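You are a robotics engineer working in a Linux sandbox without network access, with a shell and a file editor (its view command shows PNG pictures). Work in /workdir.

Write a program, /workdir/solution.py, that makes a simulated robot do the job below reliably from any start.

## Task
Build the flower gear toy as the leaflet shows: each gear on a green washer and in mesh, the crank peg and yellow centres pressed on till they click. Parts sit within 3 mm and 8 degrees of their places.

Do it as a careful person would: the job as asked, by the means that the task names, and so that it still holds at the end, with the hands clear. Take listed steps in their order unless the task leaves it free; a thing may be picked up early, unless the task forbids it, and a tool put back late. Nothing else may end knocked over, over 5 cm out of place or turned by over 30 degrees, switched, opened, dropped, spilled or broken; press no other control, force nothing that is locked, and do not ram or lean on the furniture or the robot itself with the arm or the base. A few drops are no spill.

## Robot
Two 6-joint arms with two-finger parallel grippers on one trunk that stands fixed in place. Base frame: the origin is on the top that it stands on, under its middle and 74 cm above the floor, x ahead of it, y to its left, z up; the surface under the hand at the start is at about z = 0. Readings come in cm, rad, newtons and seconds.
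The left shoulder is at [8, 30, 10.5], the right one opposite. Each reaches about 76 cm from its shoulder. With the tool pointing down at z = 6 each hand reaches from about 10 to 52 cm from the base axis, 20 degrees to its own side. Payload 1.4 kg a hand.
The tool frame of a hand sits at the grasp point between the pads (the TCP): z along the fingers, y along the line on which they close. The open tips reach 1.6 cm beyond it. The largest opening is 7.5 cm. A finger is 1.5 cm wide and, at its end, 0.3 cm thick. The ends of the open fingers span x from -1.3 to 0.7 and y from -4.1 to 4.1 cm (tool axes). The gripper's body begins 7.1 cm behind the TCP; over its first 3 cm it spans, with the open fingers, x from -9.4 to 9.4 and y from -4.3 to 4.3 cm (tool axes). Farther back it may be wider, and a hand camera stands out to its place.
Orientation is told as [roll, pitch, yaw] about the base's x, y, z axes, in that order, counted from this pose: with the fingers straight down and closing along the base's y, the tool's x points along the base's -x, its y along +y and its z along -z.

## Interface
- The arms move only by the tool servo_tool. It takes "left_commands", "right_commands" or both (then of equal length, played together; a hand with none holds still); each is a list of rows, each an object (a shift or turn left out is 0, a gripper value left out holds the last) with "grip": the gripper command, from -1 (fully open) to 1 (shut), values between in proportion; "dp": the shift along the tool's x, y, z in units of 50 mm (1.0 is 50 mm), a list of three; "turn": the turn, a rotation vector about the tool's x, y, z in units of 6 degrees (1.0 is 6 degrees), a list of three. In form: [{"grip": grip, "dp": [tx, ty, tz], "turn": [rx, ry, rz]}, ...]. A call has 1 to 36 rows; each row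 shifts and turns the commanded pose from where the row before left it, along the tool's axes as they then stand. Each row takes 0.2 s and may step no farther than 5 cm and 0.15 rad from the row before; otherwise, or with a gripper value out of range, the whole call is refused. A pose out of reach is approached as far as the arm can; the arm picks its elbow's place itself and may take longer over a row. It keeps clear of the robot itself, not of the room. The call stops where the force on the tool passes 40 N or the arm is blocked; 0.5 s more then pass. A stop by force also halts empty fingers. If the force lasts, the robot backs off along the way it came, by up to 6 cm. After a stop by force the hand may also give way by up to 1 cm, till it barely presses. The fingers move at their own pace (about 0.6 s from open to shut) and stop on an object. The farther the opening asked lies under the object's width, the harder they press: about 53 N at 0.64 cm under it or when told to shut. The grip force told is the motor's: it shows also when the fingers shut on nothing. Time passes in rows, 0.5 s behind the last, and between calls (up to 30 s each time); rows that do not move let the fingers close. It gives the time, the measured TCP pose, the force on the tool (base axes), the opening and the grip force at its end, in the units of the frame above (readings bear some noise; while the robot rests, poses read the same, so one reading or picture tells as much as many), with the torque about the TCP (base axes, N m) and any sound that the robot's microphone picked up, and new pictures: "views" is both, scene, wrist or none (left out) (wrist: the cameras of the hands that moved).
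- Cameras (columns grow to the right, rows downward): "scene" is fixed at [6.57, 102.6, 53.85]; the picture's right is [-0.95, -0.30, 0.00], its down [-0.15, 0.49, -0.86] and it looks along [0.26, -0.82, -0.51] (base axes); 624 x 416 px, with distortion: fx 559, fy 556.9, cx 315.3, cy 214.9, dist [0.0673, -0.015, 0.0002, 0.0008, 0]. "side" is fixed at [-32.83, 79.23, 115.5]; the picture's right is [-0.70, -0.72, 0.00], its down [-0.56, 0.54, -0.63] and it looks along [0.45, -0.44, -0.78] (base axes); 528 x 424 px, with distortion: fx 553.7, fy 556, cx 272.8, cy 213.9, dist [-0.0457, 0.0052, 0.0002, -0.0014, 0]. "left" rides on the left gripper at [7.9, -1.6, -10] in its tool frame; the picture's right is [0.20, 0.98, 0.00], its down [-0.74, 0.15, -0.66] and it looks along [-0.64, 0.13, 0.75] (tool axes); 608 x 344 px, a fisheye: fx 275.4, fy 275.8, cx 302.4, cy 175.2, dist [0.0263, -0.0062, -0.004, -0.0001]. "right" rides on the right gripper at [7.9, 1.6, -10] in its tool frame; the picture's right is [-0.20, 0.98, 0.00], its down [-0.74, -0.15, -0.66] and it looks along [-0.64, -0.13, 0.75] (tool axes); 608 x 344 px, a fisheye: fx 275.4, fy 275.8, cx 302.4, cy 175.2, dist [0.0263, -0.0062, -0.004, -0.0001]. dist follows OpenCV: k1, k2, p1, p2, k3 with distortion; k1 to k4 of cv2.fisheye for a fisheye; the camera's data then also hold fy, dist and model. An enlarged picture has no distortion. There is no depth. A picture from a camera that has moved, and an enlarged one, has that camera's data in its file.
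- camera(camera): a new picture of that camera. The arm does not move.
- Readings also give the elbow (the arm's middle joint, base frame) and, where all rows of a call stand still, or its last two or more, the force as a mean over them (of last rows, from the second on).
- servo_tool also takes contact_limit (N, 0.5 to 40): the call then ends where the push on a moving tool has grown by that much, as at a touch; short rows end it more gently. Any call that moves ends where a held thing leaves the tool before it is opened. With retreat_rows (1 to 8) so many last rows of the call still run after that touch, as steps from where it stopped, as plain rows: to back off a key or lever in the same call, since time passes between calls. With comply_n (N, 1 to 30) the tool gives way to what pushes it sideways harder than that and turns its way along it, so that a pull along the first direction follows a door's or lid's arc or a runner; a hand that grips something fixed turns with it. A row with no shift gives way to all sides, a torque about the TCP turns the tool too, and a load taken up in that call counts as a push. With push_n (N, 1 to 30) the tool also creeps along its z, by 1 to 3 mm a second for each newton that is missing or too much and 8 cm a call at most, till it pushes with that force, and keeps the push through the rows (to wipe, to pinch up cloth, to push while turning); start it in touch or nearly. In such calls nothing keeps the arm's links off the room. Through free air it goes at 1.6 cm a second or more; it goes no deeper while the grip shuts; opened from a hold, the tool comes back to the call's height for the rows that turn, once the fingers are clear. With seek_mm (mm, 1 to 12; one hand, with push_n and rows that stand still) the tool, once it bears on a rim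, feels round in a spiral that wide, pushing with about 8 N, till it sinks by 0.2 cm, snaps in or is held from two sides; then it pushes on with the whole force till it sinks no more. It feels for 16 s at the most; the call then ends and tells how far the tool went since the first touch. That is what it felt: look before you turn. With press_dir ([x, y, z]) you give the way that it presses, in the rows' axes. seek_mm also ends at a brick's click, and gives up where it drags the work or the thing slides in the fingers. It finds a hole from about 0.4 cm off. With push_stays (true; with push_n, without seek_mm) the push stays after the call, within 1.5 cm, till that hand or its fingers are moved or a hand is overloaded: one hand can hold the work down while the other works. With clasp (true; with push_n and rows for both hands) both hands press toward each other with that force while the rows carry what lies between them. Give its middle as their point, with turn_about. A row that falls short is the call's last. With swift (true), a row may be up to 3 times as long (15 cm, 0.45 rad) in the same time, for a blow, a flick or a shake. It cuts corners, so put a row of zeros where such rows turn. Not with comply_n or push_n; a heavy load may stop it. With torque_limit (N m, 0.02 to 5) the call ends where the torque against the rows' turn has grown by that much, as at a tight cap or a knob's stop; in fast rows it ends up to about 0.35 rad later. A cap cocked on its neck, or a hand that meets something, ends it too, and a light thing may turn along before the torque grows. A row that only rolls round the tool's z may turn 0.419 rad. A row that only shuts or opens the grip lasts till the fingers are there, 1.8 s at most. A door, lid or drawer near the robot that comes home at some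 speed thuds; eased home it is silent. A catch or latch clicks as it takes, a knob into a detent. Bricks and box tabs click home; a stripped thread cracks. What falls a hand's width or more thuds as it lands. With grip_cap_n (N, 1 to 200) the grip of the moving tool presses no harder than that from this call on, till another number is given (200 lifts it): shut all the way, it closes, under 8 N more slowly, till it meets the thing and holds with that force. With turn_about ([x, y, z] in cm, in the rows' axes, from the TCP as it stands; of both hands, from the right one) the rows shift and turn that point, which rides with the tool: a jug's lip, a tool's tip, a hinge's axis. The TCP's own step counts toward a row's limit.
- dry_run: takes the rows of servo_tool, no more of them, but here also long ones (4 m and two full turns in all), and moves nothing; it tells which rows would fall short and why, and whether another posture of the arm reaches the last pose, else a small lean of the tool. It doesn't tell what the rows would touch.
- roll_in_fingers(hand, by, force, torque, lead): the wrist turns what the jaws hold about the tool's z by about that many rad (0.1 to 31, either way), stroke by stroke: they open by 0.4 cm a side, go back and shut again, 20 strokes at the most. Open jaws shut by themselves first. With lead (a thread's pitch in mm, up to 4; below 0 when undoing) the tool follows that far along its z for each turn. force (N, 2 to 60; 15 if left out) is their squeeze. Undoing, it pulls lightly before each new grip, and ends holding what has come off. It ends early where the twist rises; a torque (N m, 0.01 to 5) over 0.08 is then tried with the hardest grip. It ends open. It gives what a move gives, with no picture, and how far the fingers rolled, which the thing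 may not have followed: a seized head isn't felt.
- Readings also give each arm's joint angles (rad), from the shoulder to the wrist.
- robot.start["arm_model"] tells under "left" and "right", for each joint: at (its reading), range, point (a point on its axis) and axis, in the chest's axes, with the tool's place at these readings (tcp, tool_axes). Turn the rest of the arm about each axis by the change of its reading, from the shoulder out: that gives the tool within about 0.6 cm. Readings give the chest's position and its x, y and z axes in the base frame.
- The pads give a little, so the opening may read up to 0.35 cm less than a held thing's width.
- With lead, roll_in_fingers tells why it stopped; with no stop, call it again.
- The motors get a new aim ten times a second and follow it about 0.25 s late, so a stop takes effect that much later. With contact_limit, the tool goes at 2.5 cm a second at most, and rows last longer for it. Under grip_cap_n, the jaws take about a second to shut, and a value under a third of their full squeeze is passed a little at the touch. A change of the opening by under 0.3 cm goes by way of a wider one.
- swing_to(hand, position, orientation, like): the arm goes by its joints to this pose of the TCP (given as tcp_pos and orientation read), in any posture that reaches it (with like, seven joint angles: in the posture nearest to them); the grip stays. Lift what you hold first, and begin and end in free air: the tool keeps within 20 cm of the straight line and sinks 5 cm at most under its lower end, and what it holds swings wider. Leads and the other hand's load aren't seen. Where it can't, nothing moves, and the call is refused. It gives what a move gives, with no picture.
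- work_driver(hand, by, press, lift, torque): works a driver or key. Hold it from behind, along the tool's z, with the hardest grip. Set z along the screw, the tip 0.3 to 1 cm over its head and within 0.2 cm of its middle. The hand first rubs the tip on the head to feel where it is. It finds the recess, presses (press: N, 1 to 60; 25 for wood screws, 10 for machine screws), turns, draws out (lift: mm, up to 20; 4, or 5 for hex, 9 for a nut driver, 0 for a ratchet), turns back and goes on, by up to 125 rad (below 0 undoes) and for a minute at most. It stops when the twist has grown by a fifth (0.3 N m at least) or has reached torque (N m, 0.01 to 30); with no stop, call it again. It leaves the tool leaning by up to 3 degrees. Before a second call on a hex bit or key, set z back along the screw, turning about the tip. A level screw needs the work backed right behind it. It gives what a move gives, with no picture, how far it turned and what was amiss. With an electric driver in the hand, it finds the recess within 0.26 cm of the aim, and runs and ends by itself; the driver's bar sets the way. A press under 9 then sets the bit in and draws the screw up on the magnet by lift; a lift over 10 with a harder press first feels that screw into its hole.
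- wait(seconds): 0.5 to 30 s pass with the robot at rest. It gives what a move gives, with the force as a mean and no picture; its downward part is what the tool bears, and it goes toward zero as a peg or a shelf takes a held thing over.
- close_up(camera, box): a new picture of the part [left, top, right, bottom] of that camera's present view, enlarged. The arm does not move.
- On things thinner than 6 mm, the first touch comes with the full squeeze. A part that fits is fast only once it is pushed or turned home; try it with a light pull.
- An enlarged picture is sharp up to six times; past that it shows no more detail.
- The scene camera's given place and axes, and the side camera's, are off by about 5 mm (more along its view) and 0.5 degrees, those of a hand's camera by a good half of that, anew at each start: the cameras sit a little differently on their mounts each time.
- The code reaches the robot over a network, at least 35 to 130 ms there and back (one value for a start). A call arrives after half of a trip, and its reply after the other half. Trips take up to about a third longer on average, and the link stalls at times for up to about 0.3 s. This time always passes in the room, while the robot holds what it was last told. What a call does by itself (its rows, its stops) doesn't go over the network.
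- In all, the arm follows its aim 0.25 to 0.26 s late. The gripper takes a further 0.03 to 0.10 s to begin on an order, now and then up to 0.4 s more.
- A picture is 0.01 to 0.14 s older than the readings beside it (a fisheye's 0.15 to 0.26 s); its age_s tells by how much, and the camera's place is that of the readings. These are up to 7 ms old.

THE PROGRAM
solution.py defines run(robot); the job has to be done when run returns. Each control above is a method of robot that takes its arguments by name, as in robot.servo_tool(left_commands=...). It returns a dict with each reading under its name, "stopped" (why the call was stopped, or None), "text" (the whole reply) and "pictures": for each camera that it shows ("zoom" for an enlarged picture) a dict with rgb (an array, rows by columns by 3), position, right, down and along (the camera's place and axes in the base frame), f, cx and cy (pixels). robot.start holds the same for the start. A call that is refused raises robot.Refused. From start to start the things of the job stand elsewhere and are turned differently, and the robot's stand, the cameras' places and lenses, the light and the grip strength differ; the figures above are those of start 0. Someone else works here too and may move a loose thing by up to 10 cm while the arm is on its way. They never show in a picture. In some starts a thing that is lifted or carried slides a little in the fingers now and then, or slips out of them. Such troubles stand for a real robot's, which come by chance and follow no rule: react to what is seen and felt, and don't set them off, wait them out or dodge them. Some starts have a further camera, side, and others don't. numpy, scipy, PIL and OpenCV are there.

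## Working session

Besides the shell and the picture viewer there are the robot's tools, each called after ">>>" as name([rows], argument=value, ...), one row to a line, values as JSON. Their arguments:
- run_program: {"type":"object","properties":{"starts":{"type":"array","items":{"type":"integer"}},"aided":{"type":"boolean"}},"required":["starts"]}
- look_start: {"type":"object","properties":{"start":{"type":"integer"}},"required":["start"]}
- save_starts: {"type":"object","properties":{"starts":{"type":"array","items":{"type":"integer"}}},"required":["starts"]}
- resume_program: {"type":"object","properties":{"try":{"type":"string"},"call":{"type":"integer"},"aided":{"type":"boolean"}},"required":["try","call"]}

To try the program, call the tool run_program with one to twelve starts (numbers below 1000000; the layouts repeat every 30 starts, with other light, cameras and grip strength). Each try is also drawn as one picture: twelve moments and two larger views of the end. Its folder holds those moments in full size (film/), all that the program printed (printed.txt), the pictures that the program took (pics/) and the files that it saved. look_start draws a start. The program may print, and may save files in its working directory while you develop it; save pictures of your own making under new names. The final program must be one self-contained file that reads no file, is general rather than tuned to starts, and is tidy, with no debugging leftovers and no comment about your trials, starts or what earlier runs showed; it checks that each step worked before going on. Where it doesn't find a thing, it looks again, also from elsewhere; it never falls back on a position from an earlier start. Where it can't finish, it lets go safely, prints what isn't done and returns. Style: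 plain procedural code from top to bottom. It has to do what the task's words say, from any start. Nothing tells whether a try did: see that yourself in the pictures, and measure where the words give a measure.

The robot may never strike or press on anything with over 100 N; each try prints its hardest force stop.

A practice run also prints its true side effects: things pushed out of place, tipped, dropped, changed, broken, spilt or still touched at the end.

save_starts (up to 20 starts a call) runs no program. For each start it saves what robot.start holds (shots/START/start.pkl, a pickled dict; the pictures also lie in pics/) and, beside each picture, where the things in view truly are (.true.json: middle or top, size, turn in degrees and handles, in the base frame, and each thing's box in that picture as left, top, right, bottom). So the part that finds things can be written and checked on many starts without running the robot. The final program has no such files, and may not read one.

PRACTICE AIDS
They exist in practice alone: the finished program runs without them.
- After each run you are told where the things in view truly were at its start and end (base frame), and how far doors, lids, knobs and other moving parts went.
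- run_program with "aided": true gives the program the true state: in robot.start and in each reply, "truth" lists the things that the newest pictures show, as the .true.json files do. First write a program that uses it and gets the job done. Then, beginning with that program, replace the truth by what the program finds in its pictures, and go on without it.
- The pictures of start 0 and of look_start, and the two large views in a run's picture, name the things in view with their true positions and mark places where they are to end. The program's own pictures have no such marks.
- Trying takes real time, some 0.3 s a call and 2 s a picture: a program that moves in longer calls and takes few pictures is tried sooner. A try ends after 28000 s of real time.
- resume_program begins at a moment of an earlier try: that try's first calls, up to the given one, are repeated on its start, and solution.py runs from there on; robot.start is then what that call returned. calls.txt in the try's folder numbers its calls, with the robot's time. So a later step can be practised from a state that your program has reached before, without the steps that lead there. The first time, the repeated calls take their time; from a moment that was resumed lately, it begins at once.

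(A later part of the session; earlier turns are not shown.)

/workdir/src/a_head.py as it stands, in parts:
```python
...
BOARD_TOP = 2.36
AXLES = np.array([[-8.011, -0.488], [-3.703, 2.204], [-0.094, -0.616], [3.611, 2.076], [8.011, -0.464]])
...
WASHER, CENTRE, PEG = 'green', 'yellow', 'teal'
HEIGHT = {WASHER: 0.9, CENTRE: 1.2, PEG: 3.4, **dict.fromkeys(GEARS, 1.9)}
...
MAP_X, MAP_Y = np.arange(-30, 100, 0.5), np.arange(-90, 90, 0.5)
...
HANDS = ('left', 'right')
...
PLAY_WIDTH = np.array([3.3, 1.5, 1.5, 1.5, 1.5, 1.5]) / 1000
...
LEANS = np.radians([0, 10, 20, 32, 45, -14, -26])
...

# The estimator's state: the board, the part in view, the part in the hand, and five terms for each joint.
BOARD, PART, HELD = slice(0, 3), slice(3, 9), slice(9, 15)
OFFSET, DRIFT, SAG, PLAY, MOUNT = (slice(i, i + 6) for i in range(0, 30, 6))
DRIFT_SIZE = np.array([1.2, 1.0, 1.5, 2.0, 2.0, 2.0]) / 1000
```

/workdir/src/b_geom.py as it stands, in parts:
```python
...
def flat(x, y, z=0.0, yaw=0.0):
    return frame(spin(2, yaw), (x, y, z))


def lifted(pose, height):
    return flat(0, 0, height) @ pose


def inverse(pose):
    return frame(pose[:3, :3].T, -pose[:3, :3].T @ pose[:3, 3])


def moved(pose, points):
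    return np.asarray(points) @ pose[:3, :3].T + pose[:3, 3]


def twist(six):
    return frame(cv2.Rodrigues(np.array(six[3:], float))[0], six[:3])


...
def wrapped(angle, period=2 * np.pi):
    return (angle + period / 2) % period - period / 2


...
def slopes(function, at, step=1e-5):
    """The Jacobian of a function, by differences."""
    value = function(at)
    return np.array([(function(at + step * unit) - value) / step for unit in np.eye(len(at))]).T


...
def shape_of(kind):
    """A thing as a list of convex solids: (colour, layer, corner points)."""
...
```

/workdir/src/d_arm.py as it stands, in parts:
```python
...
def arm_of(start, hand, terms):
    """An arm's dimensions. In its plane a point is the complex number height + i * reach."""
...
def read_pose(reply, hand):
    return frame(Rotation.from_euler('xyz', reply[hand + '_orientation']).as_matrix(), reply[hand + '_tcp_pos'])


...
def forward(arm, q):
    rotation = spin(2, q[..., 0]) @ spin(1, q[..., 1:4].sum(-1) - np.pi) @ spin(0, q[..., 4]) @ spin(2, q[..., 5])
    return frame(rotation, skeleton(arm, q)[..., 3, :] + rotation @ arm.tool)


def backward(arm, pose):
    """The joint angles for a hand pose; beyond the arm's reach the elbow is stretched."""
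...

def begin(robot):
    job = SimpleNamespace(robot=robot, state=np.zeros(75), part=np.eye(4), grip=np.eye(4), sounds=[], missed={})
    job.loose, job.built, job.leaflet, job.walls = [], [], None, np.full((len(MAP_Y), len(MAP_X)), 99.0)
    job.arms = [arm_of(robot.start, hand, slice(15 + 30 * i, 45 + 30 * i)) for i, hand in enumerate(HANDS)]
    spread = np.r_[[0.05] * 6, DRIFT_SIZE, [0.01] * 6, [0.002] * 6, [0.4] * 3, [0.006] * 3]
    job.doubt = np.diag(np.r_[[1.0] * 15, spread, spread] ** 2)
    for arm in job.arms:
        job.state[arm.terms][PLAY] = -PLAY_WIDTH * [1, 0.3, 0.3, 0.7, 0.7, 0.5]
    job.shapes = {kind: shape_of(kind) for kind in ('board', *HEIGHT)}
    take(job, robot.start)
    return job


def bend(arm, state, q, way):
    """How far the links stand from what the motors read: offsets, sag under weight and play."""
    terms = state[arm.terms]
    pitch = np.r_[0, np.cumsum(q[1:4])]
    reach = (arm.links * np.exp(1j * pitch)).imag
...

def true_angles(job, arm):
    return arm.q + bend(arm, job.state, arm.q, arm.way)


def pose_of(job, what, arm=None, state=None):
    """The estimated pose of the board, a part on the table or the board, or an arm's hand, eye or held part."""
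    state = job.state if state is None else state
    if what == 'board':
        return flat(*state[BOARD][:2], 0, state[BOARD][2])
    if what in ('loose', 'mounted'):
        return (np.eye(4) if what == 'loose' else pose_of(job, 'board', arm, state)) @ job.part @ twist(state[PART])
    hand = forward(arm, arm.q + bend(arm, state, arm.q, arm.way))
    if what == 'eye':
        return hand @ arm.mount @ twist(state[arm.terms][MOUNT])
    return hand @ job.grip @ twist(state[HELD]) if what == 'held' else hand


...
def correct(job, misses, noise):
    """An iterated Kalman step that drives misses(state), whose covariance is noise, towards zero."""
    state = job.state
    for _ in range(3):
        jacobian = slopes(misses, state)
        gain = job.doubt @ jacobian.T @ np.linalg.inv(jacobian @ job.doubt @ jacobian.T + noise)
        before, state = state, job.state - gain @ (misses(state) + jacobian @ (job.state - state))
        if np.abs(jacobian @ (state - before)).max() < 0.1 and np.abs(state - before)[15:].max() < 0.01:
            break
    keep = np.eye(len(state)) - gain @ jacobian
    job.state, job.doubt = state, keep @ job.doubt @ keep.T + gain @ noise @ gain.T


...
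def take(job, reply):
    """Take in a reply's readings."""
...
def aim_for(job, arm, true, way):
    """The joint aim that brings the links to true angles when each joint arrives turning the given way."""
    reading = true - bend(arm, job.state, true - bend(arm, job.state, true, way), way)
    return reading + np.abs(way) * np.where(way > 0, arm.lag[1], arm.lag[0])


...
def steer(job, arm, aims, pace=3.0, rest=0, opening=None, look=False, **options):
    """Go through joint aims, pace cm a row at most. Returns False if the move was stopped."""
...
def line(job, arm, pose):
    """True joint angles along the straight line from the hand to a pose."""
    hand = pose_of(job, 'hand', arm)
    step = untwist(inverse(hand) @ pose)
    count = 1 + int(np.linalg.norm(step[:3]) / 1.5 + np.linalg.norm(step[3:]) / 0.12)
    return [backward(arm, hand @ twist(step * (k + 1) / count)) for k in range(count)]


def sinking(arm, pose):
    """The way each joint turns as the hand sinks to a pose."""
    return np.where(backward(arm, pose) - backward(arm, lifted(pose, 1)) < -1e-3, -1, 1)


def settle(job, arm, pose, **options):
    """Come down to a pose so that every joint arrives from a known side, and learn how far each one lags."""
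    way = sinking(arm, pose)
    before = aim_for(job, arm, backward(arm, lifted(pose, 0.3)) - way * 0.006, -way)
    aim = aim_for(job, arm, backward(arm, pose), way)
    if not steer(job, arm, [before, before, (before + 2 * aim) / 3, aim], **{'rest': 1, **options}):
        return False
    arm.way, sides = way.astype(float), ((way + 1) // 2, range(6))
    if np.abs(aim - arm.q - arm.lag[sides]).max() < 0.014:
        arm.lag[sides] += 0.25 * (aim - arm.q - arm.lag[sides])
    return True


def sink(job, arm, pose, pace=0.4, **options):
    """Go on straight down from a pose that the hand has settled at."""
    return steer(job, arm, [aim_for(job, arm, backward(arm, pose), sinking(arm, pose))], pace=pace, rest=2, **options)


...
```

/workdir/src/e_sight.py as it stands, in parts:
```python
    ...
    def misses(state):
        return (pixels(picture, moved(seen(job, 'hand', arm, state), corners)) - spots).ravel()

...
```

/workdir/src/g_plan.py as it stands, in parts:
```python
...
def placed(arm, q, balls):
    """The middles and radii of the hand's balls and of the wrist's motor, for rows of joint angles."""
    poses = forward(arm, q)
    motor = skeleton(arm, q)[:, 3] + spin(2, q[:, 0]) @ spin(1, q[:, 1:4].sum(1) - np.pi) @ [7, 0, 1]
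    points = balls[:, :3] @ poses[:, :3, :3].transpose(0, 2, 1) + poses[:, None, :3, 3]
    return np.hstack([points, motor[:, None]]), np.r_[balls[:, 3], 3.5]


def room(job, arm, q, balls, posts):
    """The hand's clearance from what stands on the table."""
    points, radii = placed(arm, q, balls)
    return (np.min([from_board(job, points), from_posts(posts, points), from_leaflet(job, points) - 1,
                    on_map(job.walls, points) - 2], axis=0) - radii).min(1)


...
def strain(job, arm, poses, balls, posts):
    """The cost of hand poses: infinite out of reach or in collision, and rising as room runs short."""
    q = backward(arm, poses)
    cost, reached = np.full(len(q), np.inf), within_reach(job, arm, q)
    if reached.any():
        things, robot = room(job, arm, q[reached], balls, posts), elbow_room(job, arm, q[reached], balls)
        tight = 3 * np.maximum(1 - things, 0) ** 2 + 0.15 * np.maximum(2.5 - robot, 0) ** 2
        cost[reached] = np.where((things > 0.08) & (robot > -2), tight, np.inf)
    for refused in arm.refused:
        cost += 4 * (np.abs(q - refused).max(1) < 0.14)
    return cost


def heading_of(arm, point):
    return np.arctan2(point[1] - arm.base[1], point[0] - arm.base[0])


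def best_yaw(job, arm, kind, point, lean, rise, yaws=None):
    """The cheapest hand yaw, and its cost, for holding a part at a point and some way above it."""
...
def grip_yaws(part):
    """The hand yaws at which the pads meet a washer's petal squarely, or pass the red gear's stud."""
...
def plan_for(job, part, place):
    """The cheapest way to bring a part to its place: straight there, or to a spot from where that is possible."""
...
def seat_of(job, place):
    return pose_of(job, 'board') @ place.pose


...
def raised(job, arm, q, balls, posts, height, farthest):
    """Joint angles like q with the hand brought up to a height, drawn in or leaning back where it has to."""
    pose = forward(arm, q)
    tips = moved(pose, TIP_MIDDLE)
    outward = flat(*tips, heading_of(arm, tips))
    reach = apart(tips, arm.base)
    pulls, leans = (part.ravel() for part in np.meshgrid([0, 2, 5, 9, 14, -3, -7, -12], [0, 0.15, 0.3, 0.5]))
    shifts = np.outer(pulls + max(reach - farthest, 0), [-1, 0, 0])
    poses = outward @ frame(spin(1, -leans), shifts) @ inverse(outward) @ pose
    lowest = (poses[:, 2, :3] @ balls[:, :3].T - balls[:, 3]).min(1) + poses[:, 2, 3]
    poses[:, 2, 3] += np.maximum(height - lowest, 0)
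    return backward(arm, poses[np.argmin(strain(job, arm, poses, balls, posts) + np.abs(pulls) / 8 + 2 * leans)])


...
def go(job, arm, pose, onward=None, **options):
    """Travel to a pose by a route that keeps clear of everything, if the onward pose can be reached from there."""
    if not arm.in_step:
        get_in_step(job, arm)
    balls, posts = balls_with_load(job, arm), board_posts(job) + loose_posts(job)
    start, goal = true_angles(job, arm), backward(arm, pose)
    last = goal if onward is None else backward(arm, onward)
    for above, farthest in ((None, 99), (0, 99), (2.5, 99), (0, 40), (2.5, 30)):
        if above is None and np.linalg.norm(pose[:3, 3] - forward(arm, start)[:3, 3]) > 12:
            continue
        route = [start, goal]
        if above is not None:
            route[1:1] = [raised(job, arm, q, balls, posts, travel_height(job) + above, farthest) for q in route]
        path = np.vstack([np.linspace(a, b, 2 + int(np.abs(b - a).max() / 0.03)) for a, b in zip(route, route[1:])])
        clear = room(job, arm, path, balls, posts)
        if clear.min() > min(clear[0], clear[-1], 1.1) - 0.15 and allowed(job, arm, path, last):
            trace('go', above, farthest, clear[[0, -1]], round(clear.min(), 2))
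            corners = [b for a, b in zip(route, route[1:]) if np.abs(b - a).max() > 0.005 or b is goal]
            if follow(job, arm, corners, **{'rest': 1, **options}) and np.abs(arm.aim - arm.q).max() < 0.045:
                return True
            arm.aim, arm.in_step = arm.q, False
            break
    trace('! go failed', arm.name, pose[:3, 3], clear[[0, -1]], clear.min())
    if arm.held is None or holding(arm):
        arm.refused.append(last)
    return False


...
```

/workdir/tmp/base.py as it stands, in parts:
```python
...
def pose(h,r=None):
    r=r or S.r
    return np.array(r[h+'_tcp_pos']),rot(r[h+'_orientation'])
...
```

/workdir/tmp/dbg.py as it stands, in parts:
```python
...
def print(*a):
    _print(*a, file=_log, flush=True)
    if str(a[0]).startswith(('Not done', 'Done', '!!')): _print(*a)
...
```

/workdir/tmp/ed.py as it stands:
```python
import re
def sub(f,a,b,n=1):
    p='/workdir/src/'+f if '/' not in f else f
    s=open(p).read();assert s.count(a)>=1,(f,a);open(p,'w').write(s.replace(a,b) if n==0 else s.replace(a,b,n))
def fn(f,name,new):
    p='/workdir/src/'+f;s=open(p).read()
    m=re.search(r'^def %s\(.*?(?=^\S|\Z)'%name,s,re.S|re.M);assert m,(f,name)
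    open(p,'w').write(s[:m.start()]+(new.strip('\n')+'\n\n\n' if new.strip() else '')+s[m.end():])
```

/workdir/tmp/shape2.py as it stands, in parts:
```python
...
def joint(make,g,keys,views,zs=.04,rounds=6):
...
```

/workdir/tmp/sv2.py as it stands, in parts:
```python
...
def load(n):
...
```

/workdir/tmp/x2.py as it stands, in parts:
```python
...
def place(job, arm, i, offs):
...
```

```bash
cd /workdir; cat src/h_job.py
```

```text
# ---------------------------------------------------------------- handling a part

def tip_height(job, arm, state=None):
    corners = moved(pose_of(job, 'hand', arm, state), [[x, 0, TIP_CORNER[2]] for x in (TIP_CORNER[0], 0.8)])
    return corners[:, 2].min()


def bear_on(job, arm, hand, height):
    """Sink by hand(z) until height(state) stops following, and learn from it that this height is zero."""
    for depth in (0.5, 1.0, 1.5):
        if not sink(job, arm, hand(-depth)):
            return False
        if height(job.state) > 0.27 - depth:
            slope = slopes(lambda state: np.array([height(state)]), job.state)[0]
            trace('touch', round(height(job.state), 2), depth, round(np.sqrt(slope @ job.doubt @ slope), 2))
            if abs(height(job.state)) > 0.35 + 3 * np.sqrt(slope @ job.doubt @ slope):
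                return False
            correct(job, lambda state: np.array([height(state) - GIVE]), np.eye(1) * 0.1 ** 2)
            return True
    return False


def pick(job, arm, part, yaw, lean):
    """Come down round a loose part until the fingertips touch, grip it and lift it."""
    kind = part.kind
    floor = DISC * (kind in GEARS)
    job.part = flat(*part.pose[:2, 3], 0, yaw_of(part.pose))
    forget(job, PART, 0, [0.6, 0.6, 0.005, 0.003, 0.003, 0.1])

    def hand(height):
        return hand_at([*pose_of(job, 'loose')[:2, 3], floor + height], yaw + job.state[PART][5], lean)

    if not go(job, arm, hand(HEIGHT[kind] - floor + 1), hand(0), opening=OPENING[kind], look=True):
        return False
    if not see_part(job, arm, arm.picture, kind, 'loose', 2, 0.11):
        return False
    if apart(hand(0)[:2, 3], pose_of(job, 'hand', arm)[:2, 3]) > 0.3:
        settle(job, arm, hand(HEIGHT[kind] - floor + 0.7), look=True)
        if not see_part(job, arm, arm.picture, kind, 'loose', 0.6, 0.06):
            return False
    for _ in range(3):
        down = settle(job, arm, hand(0.5)) and bear_on(job, arm, hand, lambda state: tip_height(job, arm, state) - floor)
        trace('astride', (inverse(hand(0)) @ pose_of(job, 'hand', arm))[:3, 3])
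        if not down or apart(hand(0)[:2, 3], pose_of(job, 'hand', arm)[:2, 3]) < 0.22:
            break
    if down and GRIP_LEVEL[kind] > floor:
        down = settle(job, arm, hand(GRIP_LEVEL[kind]))
    if down:
        arm.held, arm.lean = kind, lean
        steer(job, arm, [], opening=0, rest=3, grip_cap_n=25)
    if not holding(arm):
        trace('! pick failed', down, arm.opening)
        let_go(job, arm, OPENING[kind], HEIGHT[kind] + 1)
        return False
    upright = inverse(hand_at([0, 0, GRIP_LEVEL[kind]], 0, lean))
    lying = inverse(upright) @ inverse(pose_of(job, 'hand', arm)) @ pose_of(job, 'loose')
    job.grip = upright @ flat(lying[0, 3], 0, lying[2, 3] * (kind == PEG), yaw_of(lying))
    forget(job, HELD, 0, [0.12, 0.12, 0.08 if kind == PEG else 0.02, 0.01, 0.01, 0.04])
    strike(job, part)
    rise(job, arm, 2.4, grip_cap_n=200, look=True)
    if holding(arm):
        see_held(job, arm)
    return holding(arm)


def let_go(job, arm, opening, height, **options):
    """Ease any push, open the fingers and lift the hand."""
    sink(job, arm, pose_of(job, 'hand', arm))
    steer(job, arm, [], opening=opening, rest=2, grip_cap_n=200)
    arm.held = None
    rise(job, arm, height, **options)


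def turn_in_hand(job, arm):
    return yaw_of(hand_at([0, 0, 0], 0, arm.lean) @ grip_of(job))


def put_down(job, arm, spots):
    """Stand the held part on the first of some spots of the table that the hand can get to."""
    kind = arm.held
    for spot in spots:
        cost, yaw = best_yaw(job, arm, kind, spot, arm.lean, HEIGHT[kind] - GRIP_LEVEL[kind] + 1.4)
        seat = flat(*spot, yaw + turn_in_hand(job, arm))

        def hand(height):
            return lifted(seat, height) @ inverse(grip_of(job))

        if not holding(arm):
            break
        if cost < 8 and go(job, arm, hand(2), hand(0), look=True):
            see_held(job, arm)
            if settle(job, arm, hand(0.6)) and holding(arm):
                bear_on(job, arm, hand, lambda state: pose_of(job, 'held', arm, state)[2, 3])
                pose = pose_of(job, 'held', arm)
                job.loose.append(SimpleNamespace(kind=kind, pose=flat(*pose[:2, 3], 0, yaw_of(pose)), range=60, picture=None))
                let_go(job, arm, OPENING[kind], HEIGHT[kind] - GRIP_LEVEL[kind] + 1.4)
                return True
    return False


def stud_place(red):
    return red.pose @ flat(STUD_OFFSET, 0, DISC)


def built(job, kind):
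    return next(place for place in job.built if place.kind == kind)


def above_seat(job, arm, place, state=None):
    """Where the held part's foot is, counted from its seat along the base's axes."""
    return (pose_of(job, 'held', arm, state) - pose_of(job, 'board', arm, state) @ place.pose)[:3, 3]


def hand_over(job, place, height, shift=(0, 0), turn=0.0):
    return flat(*shift, height) @ seat_of(job, place) @ flat(0, 0, 0, turn) @ inverse(grip_of(job))


def line_up(job, arm, place, shift):
    """Bring the held part to rest just over its pin, by sight and then by the readings."""
    height = PIN[place.kind] + 0.4
    for _ in range(4):
        if not settle(job, arm, hand_over(job, place, height, shift), look=True, rest=0) or not holding(arm):
            return False
        board_seen = see_board(job, arm)
        see_held(job, arm)
        if place.kind == PEG:
            see_mounted(job, arm, built(job, 'red'), 0.02)
            place.pose = stud_place(built(job, 'red')) @ flat(0, 0, 0, place.turn - yaw_of(stud_place(built(job, 'red'))))
        trace('over', board_seen, above_seat(job, arm, place) - [*shift, height])
        if apart(above_seat(job, arm, place), shift) > 1.5 or not board_seen:
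            return False
        if apart(above_seat(job, arm, place), shift) < 0.3:
            break
    bias = np.zeros(2)
    for attempt in range(4):
        miss = above_seat(job, arm, place)[:2] - shift
        if np.hypot(*miss) < 0.06:
            break
        bias -= 0.6 * miss * (attempt > 0)
        if not settle(job, arm, hand_over(job, place, height - 0.1, shift + bias)):
            return False
        trace('aligned', above_seat(job, arm, place) - [*shift, height - 0.1])
    place.shift = shift + bias
    return True


def wiggle(job, arm, place, twirl):
    """Press lightly while the part circles round its pin and turns to and fro."""
    height = above_seat(job, arm, place)[2] - 0.6
    angles = np.linspace(0, 2 * np.pi, 9)
    poses = [hand_over(job, place, height, 0.15 * np.array([np.cos(a), np.sin(a)]), twirl * np.sin(a)) for a in angles]
    return follow(job, arm, [backward(arm, pose) for pose in poses], pace=0.15)


def press_home(job, arm, place):
    """Push a part that is on its pin down to its seat; a centre or the peg until it clicks."""
    if place.kind in (CENTRE, PEG):
        for depth in (1.0, 1.7, 2.5):
            if job.sounds[-1:] in (['snap'], ['click']):
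                break
            sink(job, arm, hand_over(job, place, -depth, place.shift))
            trace('press', depth, above_seat(job, arm, place))
        return job.sounds[-1:] in (['snap'], ['click'])
    for twirl in (0.08, 0.14, 0.22, 0.3, None):
        height = above_seat(job, arm, place)[2]
        goal = height - 1.1 if height > PIN[place.kind] - 0.9 else -0.35
        sink(job, arm, hand_over(job, place, goal, place.shift), pace=0.5)
        trace('down', goal, above_seat(job, arm, place))
        if above_seat(job, arm, place)[2] < 0.35 or not holding(arm):
            break
        if twirl and above_seat(job, arm, place)[2] > goal + 0.5:
            wiggle(job, arm, place, twirl * (place.kind in GEARS))
            trace('wiggled', twirl, above_seat(job, arm, place))
    return above_seat(job, arm, place)[2] < 0.35


def mount(job, arm, place):
    """Carry the held part to its place and put it on. Returns whether it went home."""
    kind, pin = place.kind, PIN[place.kind]
    hover = max(AXLE_TOP + 0.8 - place.pose[2, 3], pin + 0.8)
    for _ in range(4):
        seat, turn = seat_of(job, place), turn_in_hand(job, arm)
        yaws = yaw_of(seat) - turn + np.arange(FOLDS[kind]) * 2 * np.pi / FOLDS[kind] if place.in_mesh else None
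        cost, yaw = best_yaw(job, arm, kind, seat[:3, 3], arm.lean, hover + 0.2, yaws)
        if cost > 12 or not holding(arm):
            return False
        place.pose = place.pose @ flat(0, 0, 0, yaw + turn - yaw_of(seat))
        place.turn = yaw_of(place.pose)
        trace('mount', kind, round(cost, 1), round(np.degrees(wrapped(yaw - heading_of(arm, seat[:3, 3])))))
        if go(job, arm, hand_over(job, place, hover), hand_over(job, place, 0)):
            break
    else:
        return False
    for shift in np.array(SEARCH) @ spin(2, yaw)[:2, :2].T:
        if not line_up(job, arm, place, shift):
            return False
        job.sounds = []
        sink(job, arm, hand_over(job, place, max(pin - 1.1, -0.35), place.shift))
        height = above_seat(job, arm, place)[2]
        trace('sunk', above_seat(job, arm, place), 'pin', pin)
        if height < pin - 0.3 and press_home(job, arm, place):
            return holding(arm)
        if not holding(arm):
            return False
        if abs(above_seat(job, arm, place)[2] - pin) < 0.5:
            job.doubt[HELD, HELD][2, 2] += 0.1 ** 2
            correct(job, lambda state: above_seat(job, arm, place, state)[2:] - pin + 0.05, np.eye(1) * 0.08 ** 2)
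        else:
            rise(job, arm, pin + 0.5 - above_seat(job, arm, place)[2])
    return False


# ---------------------------------------------------------------- the job

def use(job, arm):
    other = other_arm(job, arm)
    other.parked = other.parked or go(job, other, stance(other, *PARKED))
    arm.parked = False


def look_round(job, arm, point, yaw=None, lean=0.0, opening=WIDEST):
    """Look at a point and take in all that the picture shows."""
    use(job, arm)
    opening = opening if arm.knows_tips else WIDEST
    if not look_at(job, arm, point, heading_of(arm, point) if yaw is None else yaw, lean, opening):
        return False
    if not arm.knows_tips:
        see_fingertips(job, arm)
    see_board(job, arm)
    scan(job, arm)
    return True


def survey(job):
    """Look over the table with both hands: find the board, the leaflet and the parts."""
    views = [SimpleNamespace(**vars(arm)) for arm in job.arms]
    for stances in (SURVEY, [(heading + 0.45, reach, 17, turn + 0.6, 0.3) for heading, reach, _, turn, _ in SURVEY]):
        for arm in job.arms:
            if arm.opening > WIDEST - 0.15:
                see_fingertips(job, arm)
            get_in_step(job, arm)
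            for place, opening in zip(stances, (WIDEST, 3, 0.3)):
                follow(job, arm, [backward(arm, stance(arm, *place))], pace=4, opening=opening, look=True, rest=1)
                views.append(SimpleNamespace(**vars(arm)))
                if opening == WIDEST and not arm.knows_tips:
                    see_fingertips(job, arm)
            arm.parked = follow(job, arm, [backward(arm, stance(arm, *PARKED))], pace=4)
        if find_board(job, views):
            break
    else:
        return False
    map_table(job, views)
    for arm in job.arms:
        ends = moved(pose_of(job, 'board'), [[x, 0, BOARD_TOP] for x in (-7, 7)])
        if look_round(job, arm, min(ends, key=lambda end: apart(end, arm.base))):
            views.append(SimpleNamespace(**vars(arm)))
    map_table(job, views)
    job.loose = []
    for view in views:
        scan(job, view)
    return True


def candidates(job, kind):
    """The loose parts of a kind, as many as are still needed, from those nearest to the board."""
    needed = (len(AXLES) if kind in (WASHER, CENTRE) else 1) - sum(place.kind == kind for place in job.built)
    parts = [part for part in job.loose if part.kind == kind]
    return sorted(parts, key=lambda part: apart(part.pose[:2, 3], job.state[BOARD]))[:needed]


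def search(job, kind):
    """Look over the table from further places, where least has been seen first, until a part of a kind shows."""
    points = grid(np.arange(-10, 65, 14.0), np.arange(-70, 71, 14.0), 0).reshape(-1, 3)
    points = points[(np.hypot(*(points[:, :2] - job.state[BOARD][:2]).T) < 58) & (from_leaflet(job, points) > 3)]
    unknown = on_map(job.evidence == 0, points[:, None] + grid(*[np.arange(-8, 9)] * 2, 0).reshape(-1, 3)).mean(1)
    bare = on_map(job.wood, points[:, None] + ring(9, 9, 0)).mean(1)
    order = np.argsort(-np.minimum(unknown, 0.1) - 0.1 * bare)
    near = [job.missed[kind] + step for step in ring(7, 7, 0, count=4)] if kind in job.missed else []
    for point in [*near, *points[order][bare[order] > 0.25][:16]]:
        if candidates(job, kind):
            break
        trace('search', kind, point)
        look_round(job, min(job.arms, key=lambda arm: abs(apart(point, arm.base) - 25)), point, lean=0.2)
    return bool(candidates(job, kind))


def bring(job, place):
    """Fetch a part and put it on its place, beginning anew whenever a step fails."""
    kind = place.kind
    for _ in range(40):
        if not candidates(job, kind) and not search(job, kind):
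            return False
        part = max(candidates(job, kind), key=lambda part: (any(part.picture is arm.picture and arm.aimed is part
                                                                for arm in job.arms), part.pose[1, 3]))
        plan = plan_for(job, part, place)
        arm = plan.arm
        trace('plan', kind, part.pose[:2, 3], arm.name, round(plan.cost, 1), 'lean', round(np.degrees(plan.lean)), 'yaw', round(np.degrees(wrapped(plan.yaw - heading_of(arm, part.pose[:3, 3])))), plan.spot)
        if part.picture is not arm.picture or arm.aimed is not part:
            arm.aimed = part
            if look_round(job, arm, part.pose[:3, 3], plan.yaw, plan.lean, OPENING[kind]):
                if part.picture is not arm.picture:
                    strike(job, part)
                elif kind == 'red':
                    see_stud(job, arm, part)
            continue
        if plan.cost == np.inf:
            return False
        if not pick(job, arm, part, plan.yaw, plan.lean):
            pass
        elif plan.spot is None and mount(job, arm, place):
            let_go(job, arm, WIDTH[kind] + 1.0, max(HEIGHT[kind] - GRIP_LEVEL[kind], PIN[kind]) + 0.9, look=True)
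            see_board(job, arm)
            height = see_mounted(job, arm, place, 0.5)
            trace('placed', job, place, height)
            job.built.append(place)
            return True
        elif holding(arm):
            rise(job, arm, 1.5)
            put_down(job, arm, [*([] if plan.spot is None else [plan.spot]), *free_spots(job, kind)])
        if arm.held is not None:
            trace('!! lost', kind, job.reply['time_s'], job.reply['stopped'])
            below = pose_of(job, 'held', arm)[:3, 3] * [1, 1, 0]
            let_go(job, arm, OPENING[kind], 1.5)
            look_round(job, arm, below)
    return False


def meshing(index, phase, other):
    """The turn of the gear on one axle that meshes with the gear on a neighbouring axle at a given turn."""
    towards = np.arctan2(*(AXLES[other] - AXLES[index])[::-1])
    return towards + np.pi - (np.pi - TEETH[GEARS[index]] * (towards - phase)) / TEETH[GEARS[other]]


def gear_place(job, index):
    """The place of a gear, turned to mesh with the nearest gears on either side, through those still missing."""
    phases = []
    for step in (1, -1):
        for first in (index + step, index + 2 * step):
            if 0 <= first < len(GEARS) and any(place.kind == GEARS[first] for place in job.built):
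                phase = yaw_of(built(job, GEARS[first]).pose)
                for k in range(first, index, -step):
                    phase = meshing(k, phase, k - step)
                phases.append(phase)
                break
    pitch = 2 * np.pi / TEETH[GEARS[index]]
    phase = phases[0] + wrapped(phases[-1] - phases[0], pitch) / 2 if phases else 0
    trace('phases', GEARS[index], np.degrees(wrapped(np.array(phases) - phase, pitch)))
    return SimpleNamespace(kind=GEARS[index], pose=flat(*AXLES[index], BOARD_TOP + HEIGHT[WASHER], phase), in_mesh=bool(phases))


def find_stud(job):
    """Look at the red gear on its axle until its stud shows."""
    red = built(job, 'red')
    point = seat_of(job, red)[:3, 3] + [0, 0, DISC]
    arm = min(job.arms, key=lambda arm: apart(point, arm.base))
    for turn in (0, 0.7, -0.7, 1.4, -1.4):
        if look_round(job, arm, point, heading_of(arm, point) + turn) and see_mounted(job, arm, red, 0.05) is not None:
            turn = stud_turn(job, arm, arm.zoom, 'mounted')
            if turn is not None:
                red.pose = red.pose @ flat(0, 0, 0, turn)
                break
    return stud_place(red)


def places(job):
    """The places in the leaflet's order; each is worked out once those before it are filled."""
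    from_left = sorted(AXLES, key=lambda axle: -moved(pose_of(job, 'board'), [*axle, 0])[1])
    for axle in from_left:
        yield SimpleNamespace(kind=WASHER, pose=flat(*axle, BOARD_TOP), in_mesh=False)
    for index in (4, 2, 0, 3, 1):
        yield gear_place(job, index)
    yield SimpleNamespace(kind=PEG, pose=find_stud(job), in_mesh=False)
    for axle in from_left:
        yield SimpleNamespace(kind=CENTRE, pose=flat(*axle, AXLE_SHOULDER), in_mesh=False)


def run(robot):
    job = begin(robot)
    if not survey(job):
        print('Not done: the board was not found.')
        return
    for place in places(job):
        if not bring(job, place):
            print('Not done:', place.kind, len(job.built))
            break
    else:
        print('Done')
    for arm in job.arms:
        use(job, arm)
```

```bash
cd /workdir; tail -40 runs/023_start19/log.txt | cut -c1-260; python3 - <<'E'
import pickle,numpy as np
s=pickle.load(open('shots/0/start.pkl','rb'))
for h in ('left','right'):
    m=s['arm_model'][h]; print(h,np.round(m['range'],2).tolist(), np.round(m['axis'],2).tolist())
E
```

```text
   mounted green [ 0.03  0.01 -0.02] [-0.98 -0.26  0.86]
== placed green 215s -0.02 turn 0.9 true ([24.6, 8.1, 2.8], 0, 63.0)
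   plan green [ -2.61 -22.36] left 4.3 lean 20 yaw 0 None
   go 2.5 30 [1.69 5.48] 1.23
      . 223s c112 r lag [-3  4  2 10 -1  2] w 4.26 F [1. 0. 0.]  
   dry run: left hand would fall short: row 16, 17, 18, 19, 20 (row 16: the arm would meet the other arm; short by 1.3 cm and 0.035 rad; another posture of the arm reaches the last pose)
   dry run: left hand would fall short: row 16, 17, 18, 19, 20, 21 (row 16: the arm would meet the other arm; short by 3.1 cm and 0.07 rad; another posture of the arm reaches the last pose)
   dry run: left hand would fall short: row 15, 16, 17, 18, 19, 20, 21 (row 15: the arm would meet the robot's body; short by 1.9 cm and 0.0 rad; another posture of the arm reaches the last pose)
   dry run: left hand would fall short: row 16, 17, 18, 19, 20, 21, 22, 23, 24 (row 16: the arm would meet the robot's body; short by 3.7 cm and 0.0 rad; another posture of the arm reaches the last pose)
! go failed left [ -2.1  -19.15   9.04] [10.11  6.44] 6.442256914616755
   dry run: left hand would fall short: row 17, 18, 19, 20 (row 17: the arm would meet the other arm; short by 5.5 cm and 0.07 rad; another posture of the arm reaches the last pose)
   dry run: left hand would fall short: row 16, 17, 18, 19, 20, 21, 22 (row 16: the arm would meet the other arm; short by 2.4 cm and 0.035 rad; another posture of the arm reaches the last pose)
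   dry run: left hand would fall short: row 16, 17, 18, 19, 20, 21, 22 (row 16: the arm would meet the other arm; short by 3.5 cm and 0.035 rad; another posture of the arm reaches the last pose)
   dry run: left hand would fall short: row 14, 15, 16, 17, 18, 19, 20, 21 (row 14: the arm would meet the robot's body; short by 2.8 cm and 0.0 rad; another posture of the arm reaches the last pose)
! go failed left [ -4.54 -19.17   9.05] [10.11  6.45] 6.269388227421554
   dry run: left hand would fall short: row 16, 17, 18, 19, 20 (row 16: the arm would meet the other arm; short by 3.9 cm and 0.052 rad; another posture of the arm reaches the last pose)
   go 2.5 99 [10.11  6.44] 6.44
      . 230s c123 l lag [  2  43 -64  39  -7   5] w 5.05 F [ 0.  2. -0.]  
! go failed left [ -4.29 -19.58   9.04] [10.11  6.44] 6.442256914616748
   plan green [ -2.61 -22.36] left 4.9 lean 32 yaw 36 [42. 18.  0.]
   go None 99 [6.28 6.46] 6.25
      . 238s c126 l lag [-103 -146  249 -140  231  265] w 5.05 F [-2. -7.  3.]  
! go failed left [ -6.33 -18.54   9.03] [6.28 6.46] 6.253175901023647
   go None 99 [5.72 6.46] 5.72
      . 240s c129 l lag [ -60 -301  483 -371  106  -93] w 5.05 F [ 2.  4. -3.]  
! go failed left [ -5.03 -17.61   9.03] [5.72 6.46] 5.720405245461909
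!! nd=arm.name, position=pose[:3, 3].tolist(),
              ~~~~~~~~~~~~~~~~~~^^^^^^^^^^^^^^^^^^^^^^^^^^^^^^^^^^^^^^^^^^^^^^
                                 orientation=Rotation.from_matrix(pose[:3, :3]).as_euler('xyz').tolist()))
                                 ^^^^^^^^^^^^^^^^^^^^^^^^^^^^^^^^^^^^^^^^^^^^^^^^^^^^^^^^^^^^^^^^^^^^^^^^
  File "solution.py", line 1579, in call
    return getattr(self.robot, name)(**k)
           ~~~~~~~~~~~~~~~~~~~~~~~~~^^^^^
    return self._answer()
           ~~~~~~~~~~~~^^
Refused: it found no way there; nothing moved

left [[-2.58, 3.02], [-1.54, 2.06], [0.0, 0.0], [0.03, 3.05], [-1.54, 1.54], [0.03, 3.11], [-2.06, 2.06]] [[0.0, 0.0, -1.0], [0.01, 1.0, 0.0], [0.0, 0.0, 0.0], [0.01, 1.0, 0.0], [0.01, 1.0, 0.0], [1.0, -0.01, -0.01], [0.01, 0.01, 1.0]]
right [[-2.58, 3.02], [-1.54, 2.06], [0.0, 0.0], [0.03, 3.05], [-1.54, 1.54], [0.03, 3.11], [-2.06, 2.06]] [[0.0, 0.0, 1.0], [-0.01, 1.0, 0.0], [0.0, 0.0, 0.0], [-0.01, 1.0, 0.0], [-0.01, 1.0, 0.0], [-1.0, -0.01, 0.02], [-0.02, 0.01, -1.0]]
```

```bash
cd /workdir; grep -n "placed" runs/023_start4/log.txt | tail -1; awk '/== placed/{n++} n>=4' runs/023_start4/log.txt | grep -v "sight\|  board" | cut -c1-220 | head -90
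```

```text
281:== placed green 275s -0.09 turn 0.4 true ([34.0, 2.4, 2.8], 0, 151.0)
== placed green 275s -0.09 turn 0.4 true ([34.0, 2.4, 2.8], 0, 151.0)
   search green [ 39.15 -33.02   0.  ]
   go 0 99 [1.6  6.13] 1.6
      . 280s c142 r lag [-5 13 -5 -1  5 11] w 7.52 F [1. 0. 1.]  
   search green [ 32.15 -26.02   0.  ]
   go None 99 [6.36 6.13] 6.13
      . 283s c144 r lag [ -1 -13  15  -9   4   9] w 7.52 F [ 2. -0.  1.]  
   search green [ 25.15 -33.02   0.  ]
   go None 99 [6.57 7.75] 6.57
      . 286s c146 r lag [-4 -8 13 10 -5 -6] w 7.52 F [2. 0. 1.]  
   search green [ 32.15 -40.02   0.  ]
   go None 99 [7.59 8.24] 6.78
      . 289s c148 r lag [ -4  13 -15 -12  10  11] w 7.52 F [-2.  2. -1.]  
   search green [18. 28.  0.]
   go None 99 [ 8.02 10.81] 7.86
      . 291s c150 r lag [  9  -5 -15  15   8  -1] w 7.52 F [-0. -2. -1.]  
   go 0 99 [10.01  5.4 ] 5.4
      . 294s c152 l lag [-7  0  6 -1  2  5] w 7.44 F [1. 1. 1.]  
   search green [ 4. 42.  0.]
   go 0 99 [ 5.47 15.56] 5.47
      . 300s c154 l lag [ 1  2 -9 -7 -8  1] w 7.44 F [ 0.  0. -0.]  
   search green [  4. -14.   0.]
   go 0 99 [15.59 10.11] 8.24
      . 304s c156 l lag [ -6   3 -11   2   8   1] w 7.44 F [-2.  1. -0.]  
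   go 0 99 [11.    2.48] 2.48
      . 309s c158 r lag [ 3  7  8 -5 -2  4] w 7.52 F [0. 0. 1.]  
   plan green [ 11.17 -23.34] left 8.2 lean 45 yaw -15 [18.  3.  0.]
   go 0 99 [ 2.48 10.81] 2.48
      . 323s c160 r lag [-1 -1 -9  7  5  3] w 7.52 F [-0.  0. -1.]  
   go 0 99 [9.95 6.63] 1.8
      . 328s c162 l lag [ -2  10  -1 -13  -2  -6] w 5.04 F [-0.  1.  0.]  
   search green [ 18.17 -23.34  -0.  ]
   go 0 99 [ 8.26 10.11] 2.02
      . 333s c164 l lag [  4 -15   7   8  -1  -4] w 5.04 F [-0. -0. -1.]  
   go 0 99 [10.66  6.89] 6.38
      . 336s c166 r lag [  3  12   5 -10  -5   1] w 7.52 F [-0. -1.  0.]  
   search green [ 11.17 -16.34  -0.  ]
   go None 99 [6.92 7.89] 6.6
      . 340s c168 r lag [ -6   8 -14 -12  -5   6] w 7.52 F [-0. -2. -1.]  
   plan green [ 11.09 -23.45] left 8.4 lean 45 yaw -14 [18.  3.  0.]
   go 0 99 [ 6.1  10.81] 6.0
      . 354s c170 r lag [-2 -6 -8  2  3  2] w 7.52 F [-0.  1.  0.]  
   go 0 99 [10.03  6.46] 1.92
      . 359s c172 l lag [ 1  9 -6 -2 -7 -7] w 5.04 F [-1.  2. -0.]  
   plan green [ 10.9  -25.49] left inf lean 0 yaw 175 None
Not done: green 4
   go 0 99 [ 7.55 10.11] 1.99
      . 365s c174 l lag [-4  0 -4 11  3  4] w 5.04 F [-1. -0.  0.]  
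```

```bash
cd /workdir/tmp; cat > e1.py <<'E'
from ed import *
sub('a_head.py',"""# The estimator's state: the board, the part in view, the part in the hand, and five terms for each joint.
BOARD, PART, HELD = slice(0, 3), slice(3, 9), slice(9, 15)
OFFSET, DRIFT, SAG, PLAY, MOUNT = (slice(i, i + 6) for i in range(0, 30, 6))
""","""# The estimator's state: the board, the part in view and the part in the hand; then for each arm four terms
# for every joint, the seat of its camera and the stand of its foot.
BOARD, PART, HELD = slice(0, 3), slice(3, 9), slice(9, 15)
OFFSET, DRIFT, SAG, PLAY, MOUNT, STAND = (slice(i, i + 6) for i in range(0, 36, 6))
""")
fn('d_arm.py','begin','''
def begin(robot):
    job = SimpleNamespace(robot=robot, state=np.zeros(87), part=np.eye(4), grip=np.eye(4), sounds=[], missed={})
    job.loose, job.built, job.leaflet, job.walls = [], [], None, np.full((len(MAP_Y), len(MAP_X)), 99.0)
    job.arms = [arm_of(robot.start, hand, slice(15 + 36 * i, 51 + 36 * i)) for i, hand in enumerate(HANDS)]
    job.shapes = {kind: shape_of(kind) for kind in ('board', *HEIGHT)}
    spread = np.r_[[0.025] * 3, [0.05] * 3, DRIFT_SIZE, [0.008] * 6, [0.002] * 6, [0.4] * 3, [0.006] * 3,
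                   [2.0] * 3, [0.008] * 3]
    job.doubt = np.diag(np.r_[[1.0] * 15, spread, spread] ** 2)
    for arm in job.arms:
        terms, read = job.state[arm.terms], read_pose(robot.start, arm.name)
        terms[SAG], terms[STAND][4] = np.array([0, 3, 2, 12, -3, 0]) / 1000, -0.014
        terms[PLAY] = -PLAY_WIDTH * [1, 0.3, 0.3, 0.7, 0.7, 0.5]
        correct(job, lambda state: (pose_of(job, 'hand', arm, state) - read)[:3, 3], np.eye(3) * 0.3 ** 2)
    take(job, robot.start)
    return job
''')
sub('d_arm.py','''def true_angles(job, arm):''','''def stand_of(arm, state):
    """How the whole arm stands off its nominal place."""
    stand = twist(state[arm.terms][STAND])
    stand[:3, 3] += arm.base - stand[:3, :3] @ arm.base
    return stand


def angles_for(job, arm, pose):
    """The true joint angles that bring the hand to a pose."""
    return backward(arm, inverse(stand_of(arm, job.state)) @ pose)


def true_angles(job, arm):''')
sub('d_arm.py',"    hand = forward(arm, arm.q + bend(arm, state, arm.q, arm.way))","    hand = stand_of(arm, state) @ forward(arm, arm.q + bend(arm, state, arm.q, arm.way))")
sub('d_arm.py',"if np.abs(jacobian @ (state - before)).max() < 0.1 and np.abs(state - before)[15:].max() < 0.01:","if np.abs(misses(state) - value - jacobian @ (state - before)).max() < 0.002:")
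sub('d_arm.py',"""        jacobian = slopes(misses, state)
""","""        value, jacobian = misses(state), slopes(misses, state)
""")
sub('d_arm.py',"gain @ (misses(state) + jacobian @ (job.state - state))","gain @ (value + jacobian @ (job.state - state))")
sub('d_arm.py',"return [backward(arm, hand @ twist(step * (k + 1) / count)) for k in range(count)]","return [angles_for(job, arm, hand @ twist(step * (k + 1) / count)) for k in range(count)]")
sub('d_arm.py',"aim_for(job, arm, backward(arm, lifted(pose, 0.3)) - way","aim_for(job, arm, angles_for(job, arm, lifted(pose, 0.3)) - way")
sub('d_arm.py',"aim = aim_for(job, arm, backward(arm, pose), way)","aim = aim_for(job, arm, angles_for(job, arm, pose), way)")
sub('d_arm.py',"""    return steer(job, arm, [aim_for(job, arm, backward(arm, pose), sinking(arm, pose))], pace=pace, rest=2, **options)""","""    aim = aim_for(job, arm, angles_for(job, arm, pose), sinking(arm, pose))
    return steer(job, arm, [aim], pace=pace, rest=2, **options)""")
sub('g_plan.py',"""    points, radii = placed(arm, q, balls)
    return""","""    points, radii = placed(arm, q, balls)
    points = moved(stand_of(arm, job.state), points)
    return""")
sub('g_plan.py',"    q = backward(arm, poses)\n","    q = angles_for(job, arm, poses)\n")
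sub('g_plan.py',"    pose = forward(arm, q)\n","    pose = stand_of(arm, job.state) @ forward(arm, q)\n")
sub('g_plan.py',"    return backward(arm, poses[np.argmin(strain(job, arm, poses, balls, posts) + np.abs(pulls) / 8 + 2 * leans)])","    cost = strain(job, arm, poses, balls, posts) + np.abs(pulls) / 8 + 2 * leans\n    return angles_for(job, arm, poses[cost.argmin()])")
sub('g_plan.py',"true_angles(job, arm), backward(arm, pose)","true_angles(job, arm), angles_for(job, arm, pose)")
sub('g_plan.py',"else backward(arm, onward)","else angles_for(job, arm, onward)")
sub('g_plan.py',"np.linalg.norm(pose[:3, 3] - forward(arm, start)[:3, 3]) > 12","np.linalg.norm((pose - pose_of(job, 'hand', arm))[:3, 3]) > 12")
sub('h_job.py',"[backward(arm, pose) for pose in poses]","[angles_for(job, arm, pose) for pose in poses]")
E
python3 e1.py; cd ..; grep -n "backward(\|forward(" src/*.py | cut -c1-170; cat tmp/tr.py | head -30; ls shots/19 shots/19/pics; head -c 1200 shots/19/pics/000_scene.true.json; grep -n "plan" runs/023_start19/log.txt
```

```text
src/d_arm.py:23:    arm.q = arm.aim = backward(arm, read_pose(start, hand))
src/d_arm.py:40:def forward(arm, q):
src/d_arm.py:45:def backward(arm, pose):
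src/d_arm.py:110:    return backward(arm, inverse(stand_of(arm, job.state)) @ pose)
src/d_arm.py:124:    hand = stand_of(arm, state) @ forward(arm, arm.q + bend(arm, state, arm.q, arm.way))
src/d_arm.py:184:        q = backward(arm, read_pose(reply, arm.name))
src/d_arm.py:207:    poses = [forward(arm, arm.aim)]
src/d_arm.py:209:        step = untwist(inverse(forward(arm, start)) @ forward(arm, end))
src/d_arm.py:212:            between = forward(arm, np.linspace(start, end, count + 1))
src/d_arm.py:252:    return np.where(backward(arm, pose) - backward(arm, lifted(pose, 1)) < -1e-3, -1, 1)
src/d_arm.py:287:    pose = forward(arm, arm.aim)
src/g_plan.py:16:    poses = forward(arm, q)
src/g_plan.py:36:    chain = [other.base, *skeleton(other, backward(other, rest))]
src/g_plan.py:136:    pose = stand_of(arm, job.state) @ forward(arm, q)
src/g_plan.py:152:    poses = forward(arm, np.array([arm.aim, *(aim_for(job, arm, true, np.zeros(6)) for true in samples)]))
src/h_job.py:243:                follow(job, arm, [backward(arm, stance(arm, *place))], pace=4, opening=opening, look=True, rest=1)
src/h_job.py:247:            arm.parked = follow(job, arm, [backward(arm, stance(arm, *PARKED))], pace=4)
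import sys,pickle,glob,cv2,numpy as np
sys.path.insert(0,'/workdir')
ns={'trace':lambda *a:0};exec(''.join(open(f).read() for f in sorted(glob.glob('/workdir/src/[a-z]_*.py'))),ns);globals().update(ns)
def drawn(t,n):
    if t[0]=='tips':
        im=t[1]['rgb'][:,:,::-1].copy()
        for u in t[2]: cv2.circle(im,tuple(np.round(u).astype(int)),3,(0,255,255),1)
    else:
        _,kind,pic,pose=t[:4];im=pic['rgb'][:,:,::-1].copy();sh=shape_of(kind) if kind!='stud' else stud_shape()
        P,D,C=outline(sh,inverse(pose)[:3,3],4*np.linalg.norm(pose[:3,3])/pic['f'])
        ok,e,_=edges(balanced(pic,pic['gain']),pose,P,D,C,3)
        for u,o in zip(pixels(pic,moved(pose,P)),ok): cv2.circle(im,tuple(np.round(u).astype(int)),1 if im.shape[0]>400 else 0,(0,255,255) if o else (255,0,0),-1)
    cv2.putText(im,'#%d'%n,(5,20),0,.7,(0,0,255),2);return im
if __name__=='__main__':
    T=pickle.load(open(glob.glob('/workdir/runs/%s*/trace.pkl'%sys.argv[1])[0],'rb'))
    ims=[drawn(T[int(n)],int(n)) for n in sys.argv[2:]]
    rows=[]
    for i in range(0,len(ims),3):
        r=ims[i:i+3];H=max(x.shape[0] for x in r);c=np.zeros((H,608*3,3),np.uint8)
        for k,x in enumerate(r): c[:x.shape[0],608*k:608*k+x.shape[1]]=x[:,:608]
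        rows.append(c)
    im=np.vstack(rows)[:,:608*min(3,len(ims))];cv2.imwrite('/workdir/tmp/a.png',cv2.resize(im,None,fx=.75,fy=.75,interpolation=cv2.INTER_AREA) if len(ims)>3 else im)
shots/19:
pics
start.pkl

shots/19/pics:
000_left.json
000_left.png
000_left.true.json
000_right.json
000_right.png
000_right.true.json
000_scene.json
000_scene.png
000_scene.true.json
000_side.json
000_side.png
000_side.true.json
{"time_s": 0.0, "things": [{"name": "gear board", "centre": [24.9, 7.5, 2.9], "size": [26.0, 13.2, 5.8], "yaw": -140.0, "tilt": 0, "foot_top_z": [0.0, 5.8], "box": [205, 219, 357, 287]}, {"name": "leaf washer", "centre": [46.0, 10.4, 0.5], "size": [3.3, 3.4, 0.9], "yaw": 29.0, "tilt": 0, "foot_top_z": [0.0, 0.9], "box": [149, 263, 171, 274]}, {"name": "petal gear", "centre": [49.1, 39.2, 1.0], "size": [6.7, 6.7, 1.9], "yaw": 90.0, "tilt": 0, "foot_top_z": [0.0, 1.9], "box": [65, 342, 130, 378]}, {"name": "leaf washer", "centre": [32.6, -1.1, 0.5], "size": [3.3, 3.4, 0.9], "yaw": 61.0, "tilt": 0, "foot_top_z": [0.0, 0.9], "box": [231, 239, 250, 246]}, {"name": "petal gear", "centre": [35.6, 23.0, 1.0], "size": [4.7, 4.7, 1.9], "yaw": -73.0, "tilt": 0, "foot_top_z": [0.0, 1.9], "box": [205, 283, 237, 304]}, {"name": "leaf washer", "centre": [-3.9, -21.8, 0.5], "size": [3.3, 3.4, 0.9], "yaw": -37.0, "tilt": 0, "foot_top_z": [0.0, 0.9]}, {"name": "petal gear", "centre": [49.7, 17.0, 1.0], "size": [5.7, 5.5, 1.9], "yaw": -162.0, "tilt": 0, "foot_top_z": [0.0, 1.9], "box": [107, 273, 148, 295]}, {"name": "leaf washer", "centre": [16.7, -20.5, 0.5], "size": [3.3, 3.4, 0.9], "yaw": -89.0, 40:   plan green [46.79 10.96] left 1.4 lean 0 yaw 61 None
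47:   plan green [46.89 10.83] left 1.5 lean 0 yaw 70 None
86:   plan green [33.65 -0.86] left 1.5 lean 0 yaw -15 None
91:   plan green [33.63 -0.78] left 1.1 lean 0 yaw -15 None
139:   plan green [  5.68 -10.47] left 1.9 lean 0 yaw -63 None
143:   plan green [  5.59 -10.9 ] left 1.5 lean 0 yaw -62 None
156:   plan green [  5.59 -10.9 ] left 1.9 lean 0 yaw -62 None
160:   plan green [  5.68 -10.91] left 1.5 lean 0 yaw -63 None
164:   plan green [  5.68 -10.91] left 1.9 lean 0 yaw -63 None
168:   plan green [ 4.08 -5.42] right 5.4 lean 10 yaw -40 None
175:   plan green [ 18.58 -21.39] right 2.8 lean 0 yaw -70 None
179:   plan green [ 17.82 -20.19] right 2.2 lean 0 yaw -40 None
231:   plan green [ -2.61 -22.36] left 4.3 lean 20 yaw 0 None
248:   plan green [ -2.61 -22.36] left 4.9 lean 32 yaw 36 [42. 18.  0.]
```

```bash
cd /workdir/tmp; cat > off.py <<'E'
from tr import *
import json
np.set_printoptions(precision=2,suppress=True,linewidth=200)
def things(n):
    T={}
    for f in glob.glob('/workdir/shots/%d/pics/*.true.json'%n):
        for t in json.load(open(f))['things']: T[(t['name'],tuple(t['centre']))]=t
    return list(T.values())
def setup(n):
    job=begin(SimpleNamespace(start=pickle.load(open('/workdir/shots/%d/start.pkl'%n,'rb'))))
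    job.wood=np.ones((len(MAP_Y),len(MAP_X)),bool)
    for t in things(n):
        x,y,_=t['centre'];yaw=np.radians(t['yaw'])
        if t['name']=='gear board': job.state[BOARD]=[x,y,yaw]
        elif 'washer' in t['name']: k=WASHER
        elif 'centre' in t['name']: k=CENTRE
        elif 'peg' in t['name']: k=PEG
        elif 'petal' in t['name']: k='purple' if t['size'][0]>6.3 else 'pink' if t['size'][0]>5.3 else 'blue'
        else: 
            k=None
            if 'leaflet' in t['name']: job.lt=t
            continue
        if t['name']!='gear board': job.loose.append(SimpleNamespace(kind=k,pose=flat(x,y,0,yaw),range=20,picture=0))
    return job
if __name__=='__main__':
    job=setup(19)
    part=min(job.loose,key=lambda p:p.pose[0,3])
    for arm in job.arms:
        for lean in LEANS:
            c,y=best_yaw(job,arm,WASHER,part.pose[:3,3],lean,2.3,grip_yaws(part))
            print(arm.name,round(np.degrees(lean)),round(c,2),round(np.degrees(wrapped(y-heading_of(arm,part.pose[:3,3])))))
    place=SimpleNamespace(kind=WASHER,pose=flat(*AXLES[0],BOARD_TOP))
    for i in range(5):
        place.pose=flat(*AXLES[i],BOARD_TOP);p=plan_for(job,part,place);print(seat_of(job,place)[:2,3],p.arm.name,p.cost,p.lean,p.spot)
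    print([t for t in things(19) if 'washer' not in t['name'] and 'gear' not in t['name'] and 'centre' not in t['name']])
E
python3 off.py
```

```text
left 0 0.11 0
left 10 0.09 30
left 20 0.08 30
left 32 0.09 30
left 45 0.15 40
left -14 0.0 0
left -26 0.0 0
right 0 0.91 100
right 10 0.15 -40
right 20 0.15 -40
right 32 0.23 50
right 45 0.23 50
right -14 0.91 100
right -26 0.91 100
[30.72 13.02] left 1.594829383241213 0.0 None
[29.15  8.19] left 1.5948293832412035 0.0 None
[24.58  8.03] left 1.594829383241194 0.0 None
[23.47  3.59] left 1.594829383241178 0.0 None
[18.46  2.71] left 1.59482938324117 0.0 None
[]
```

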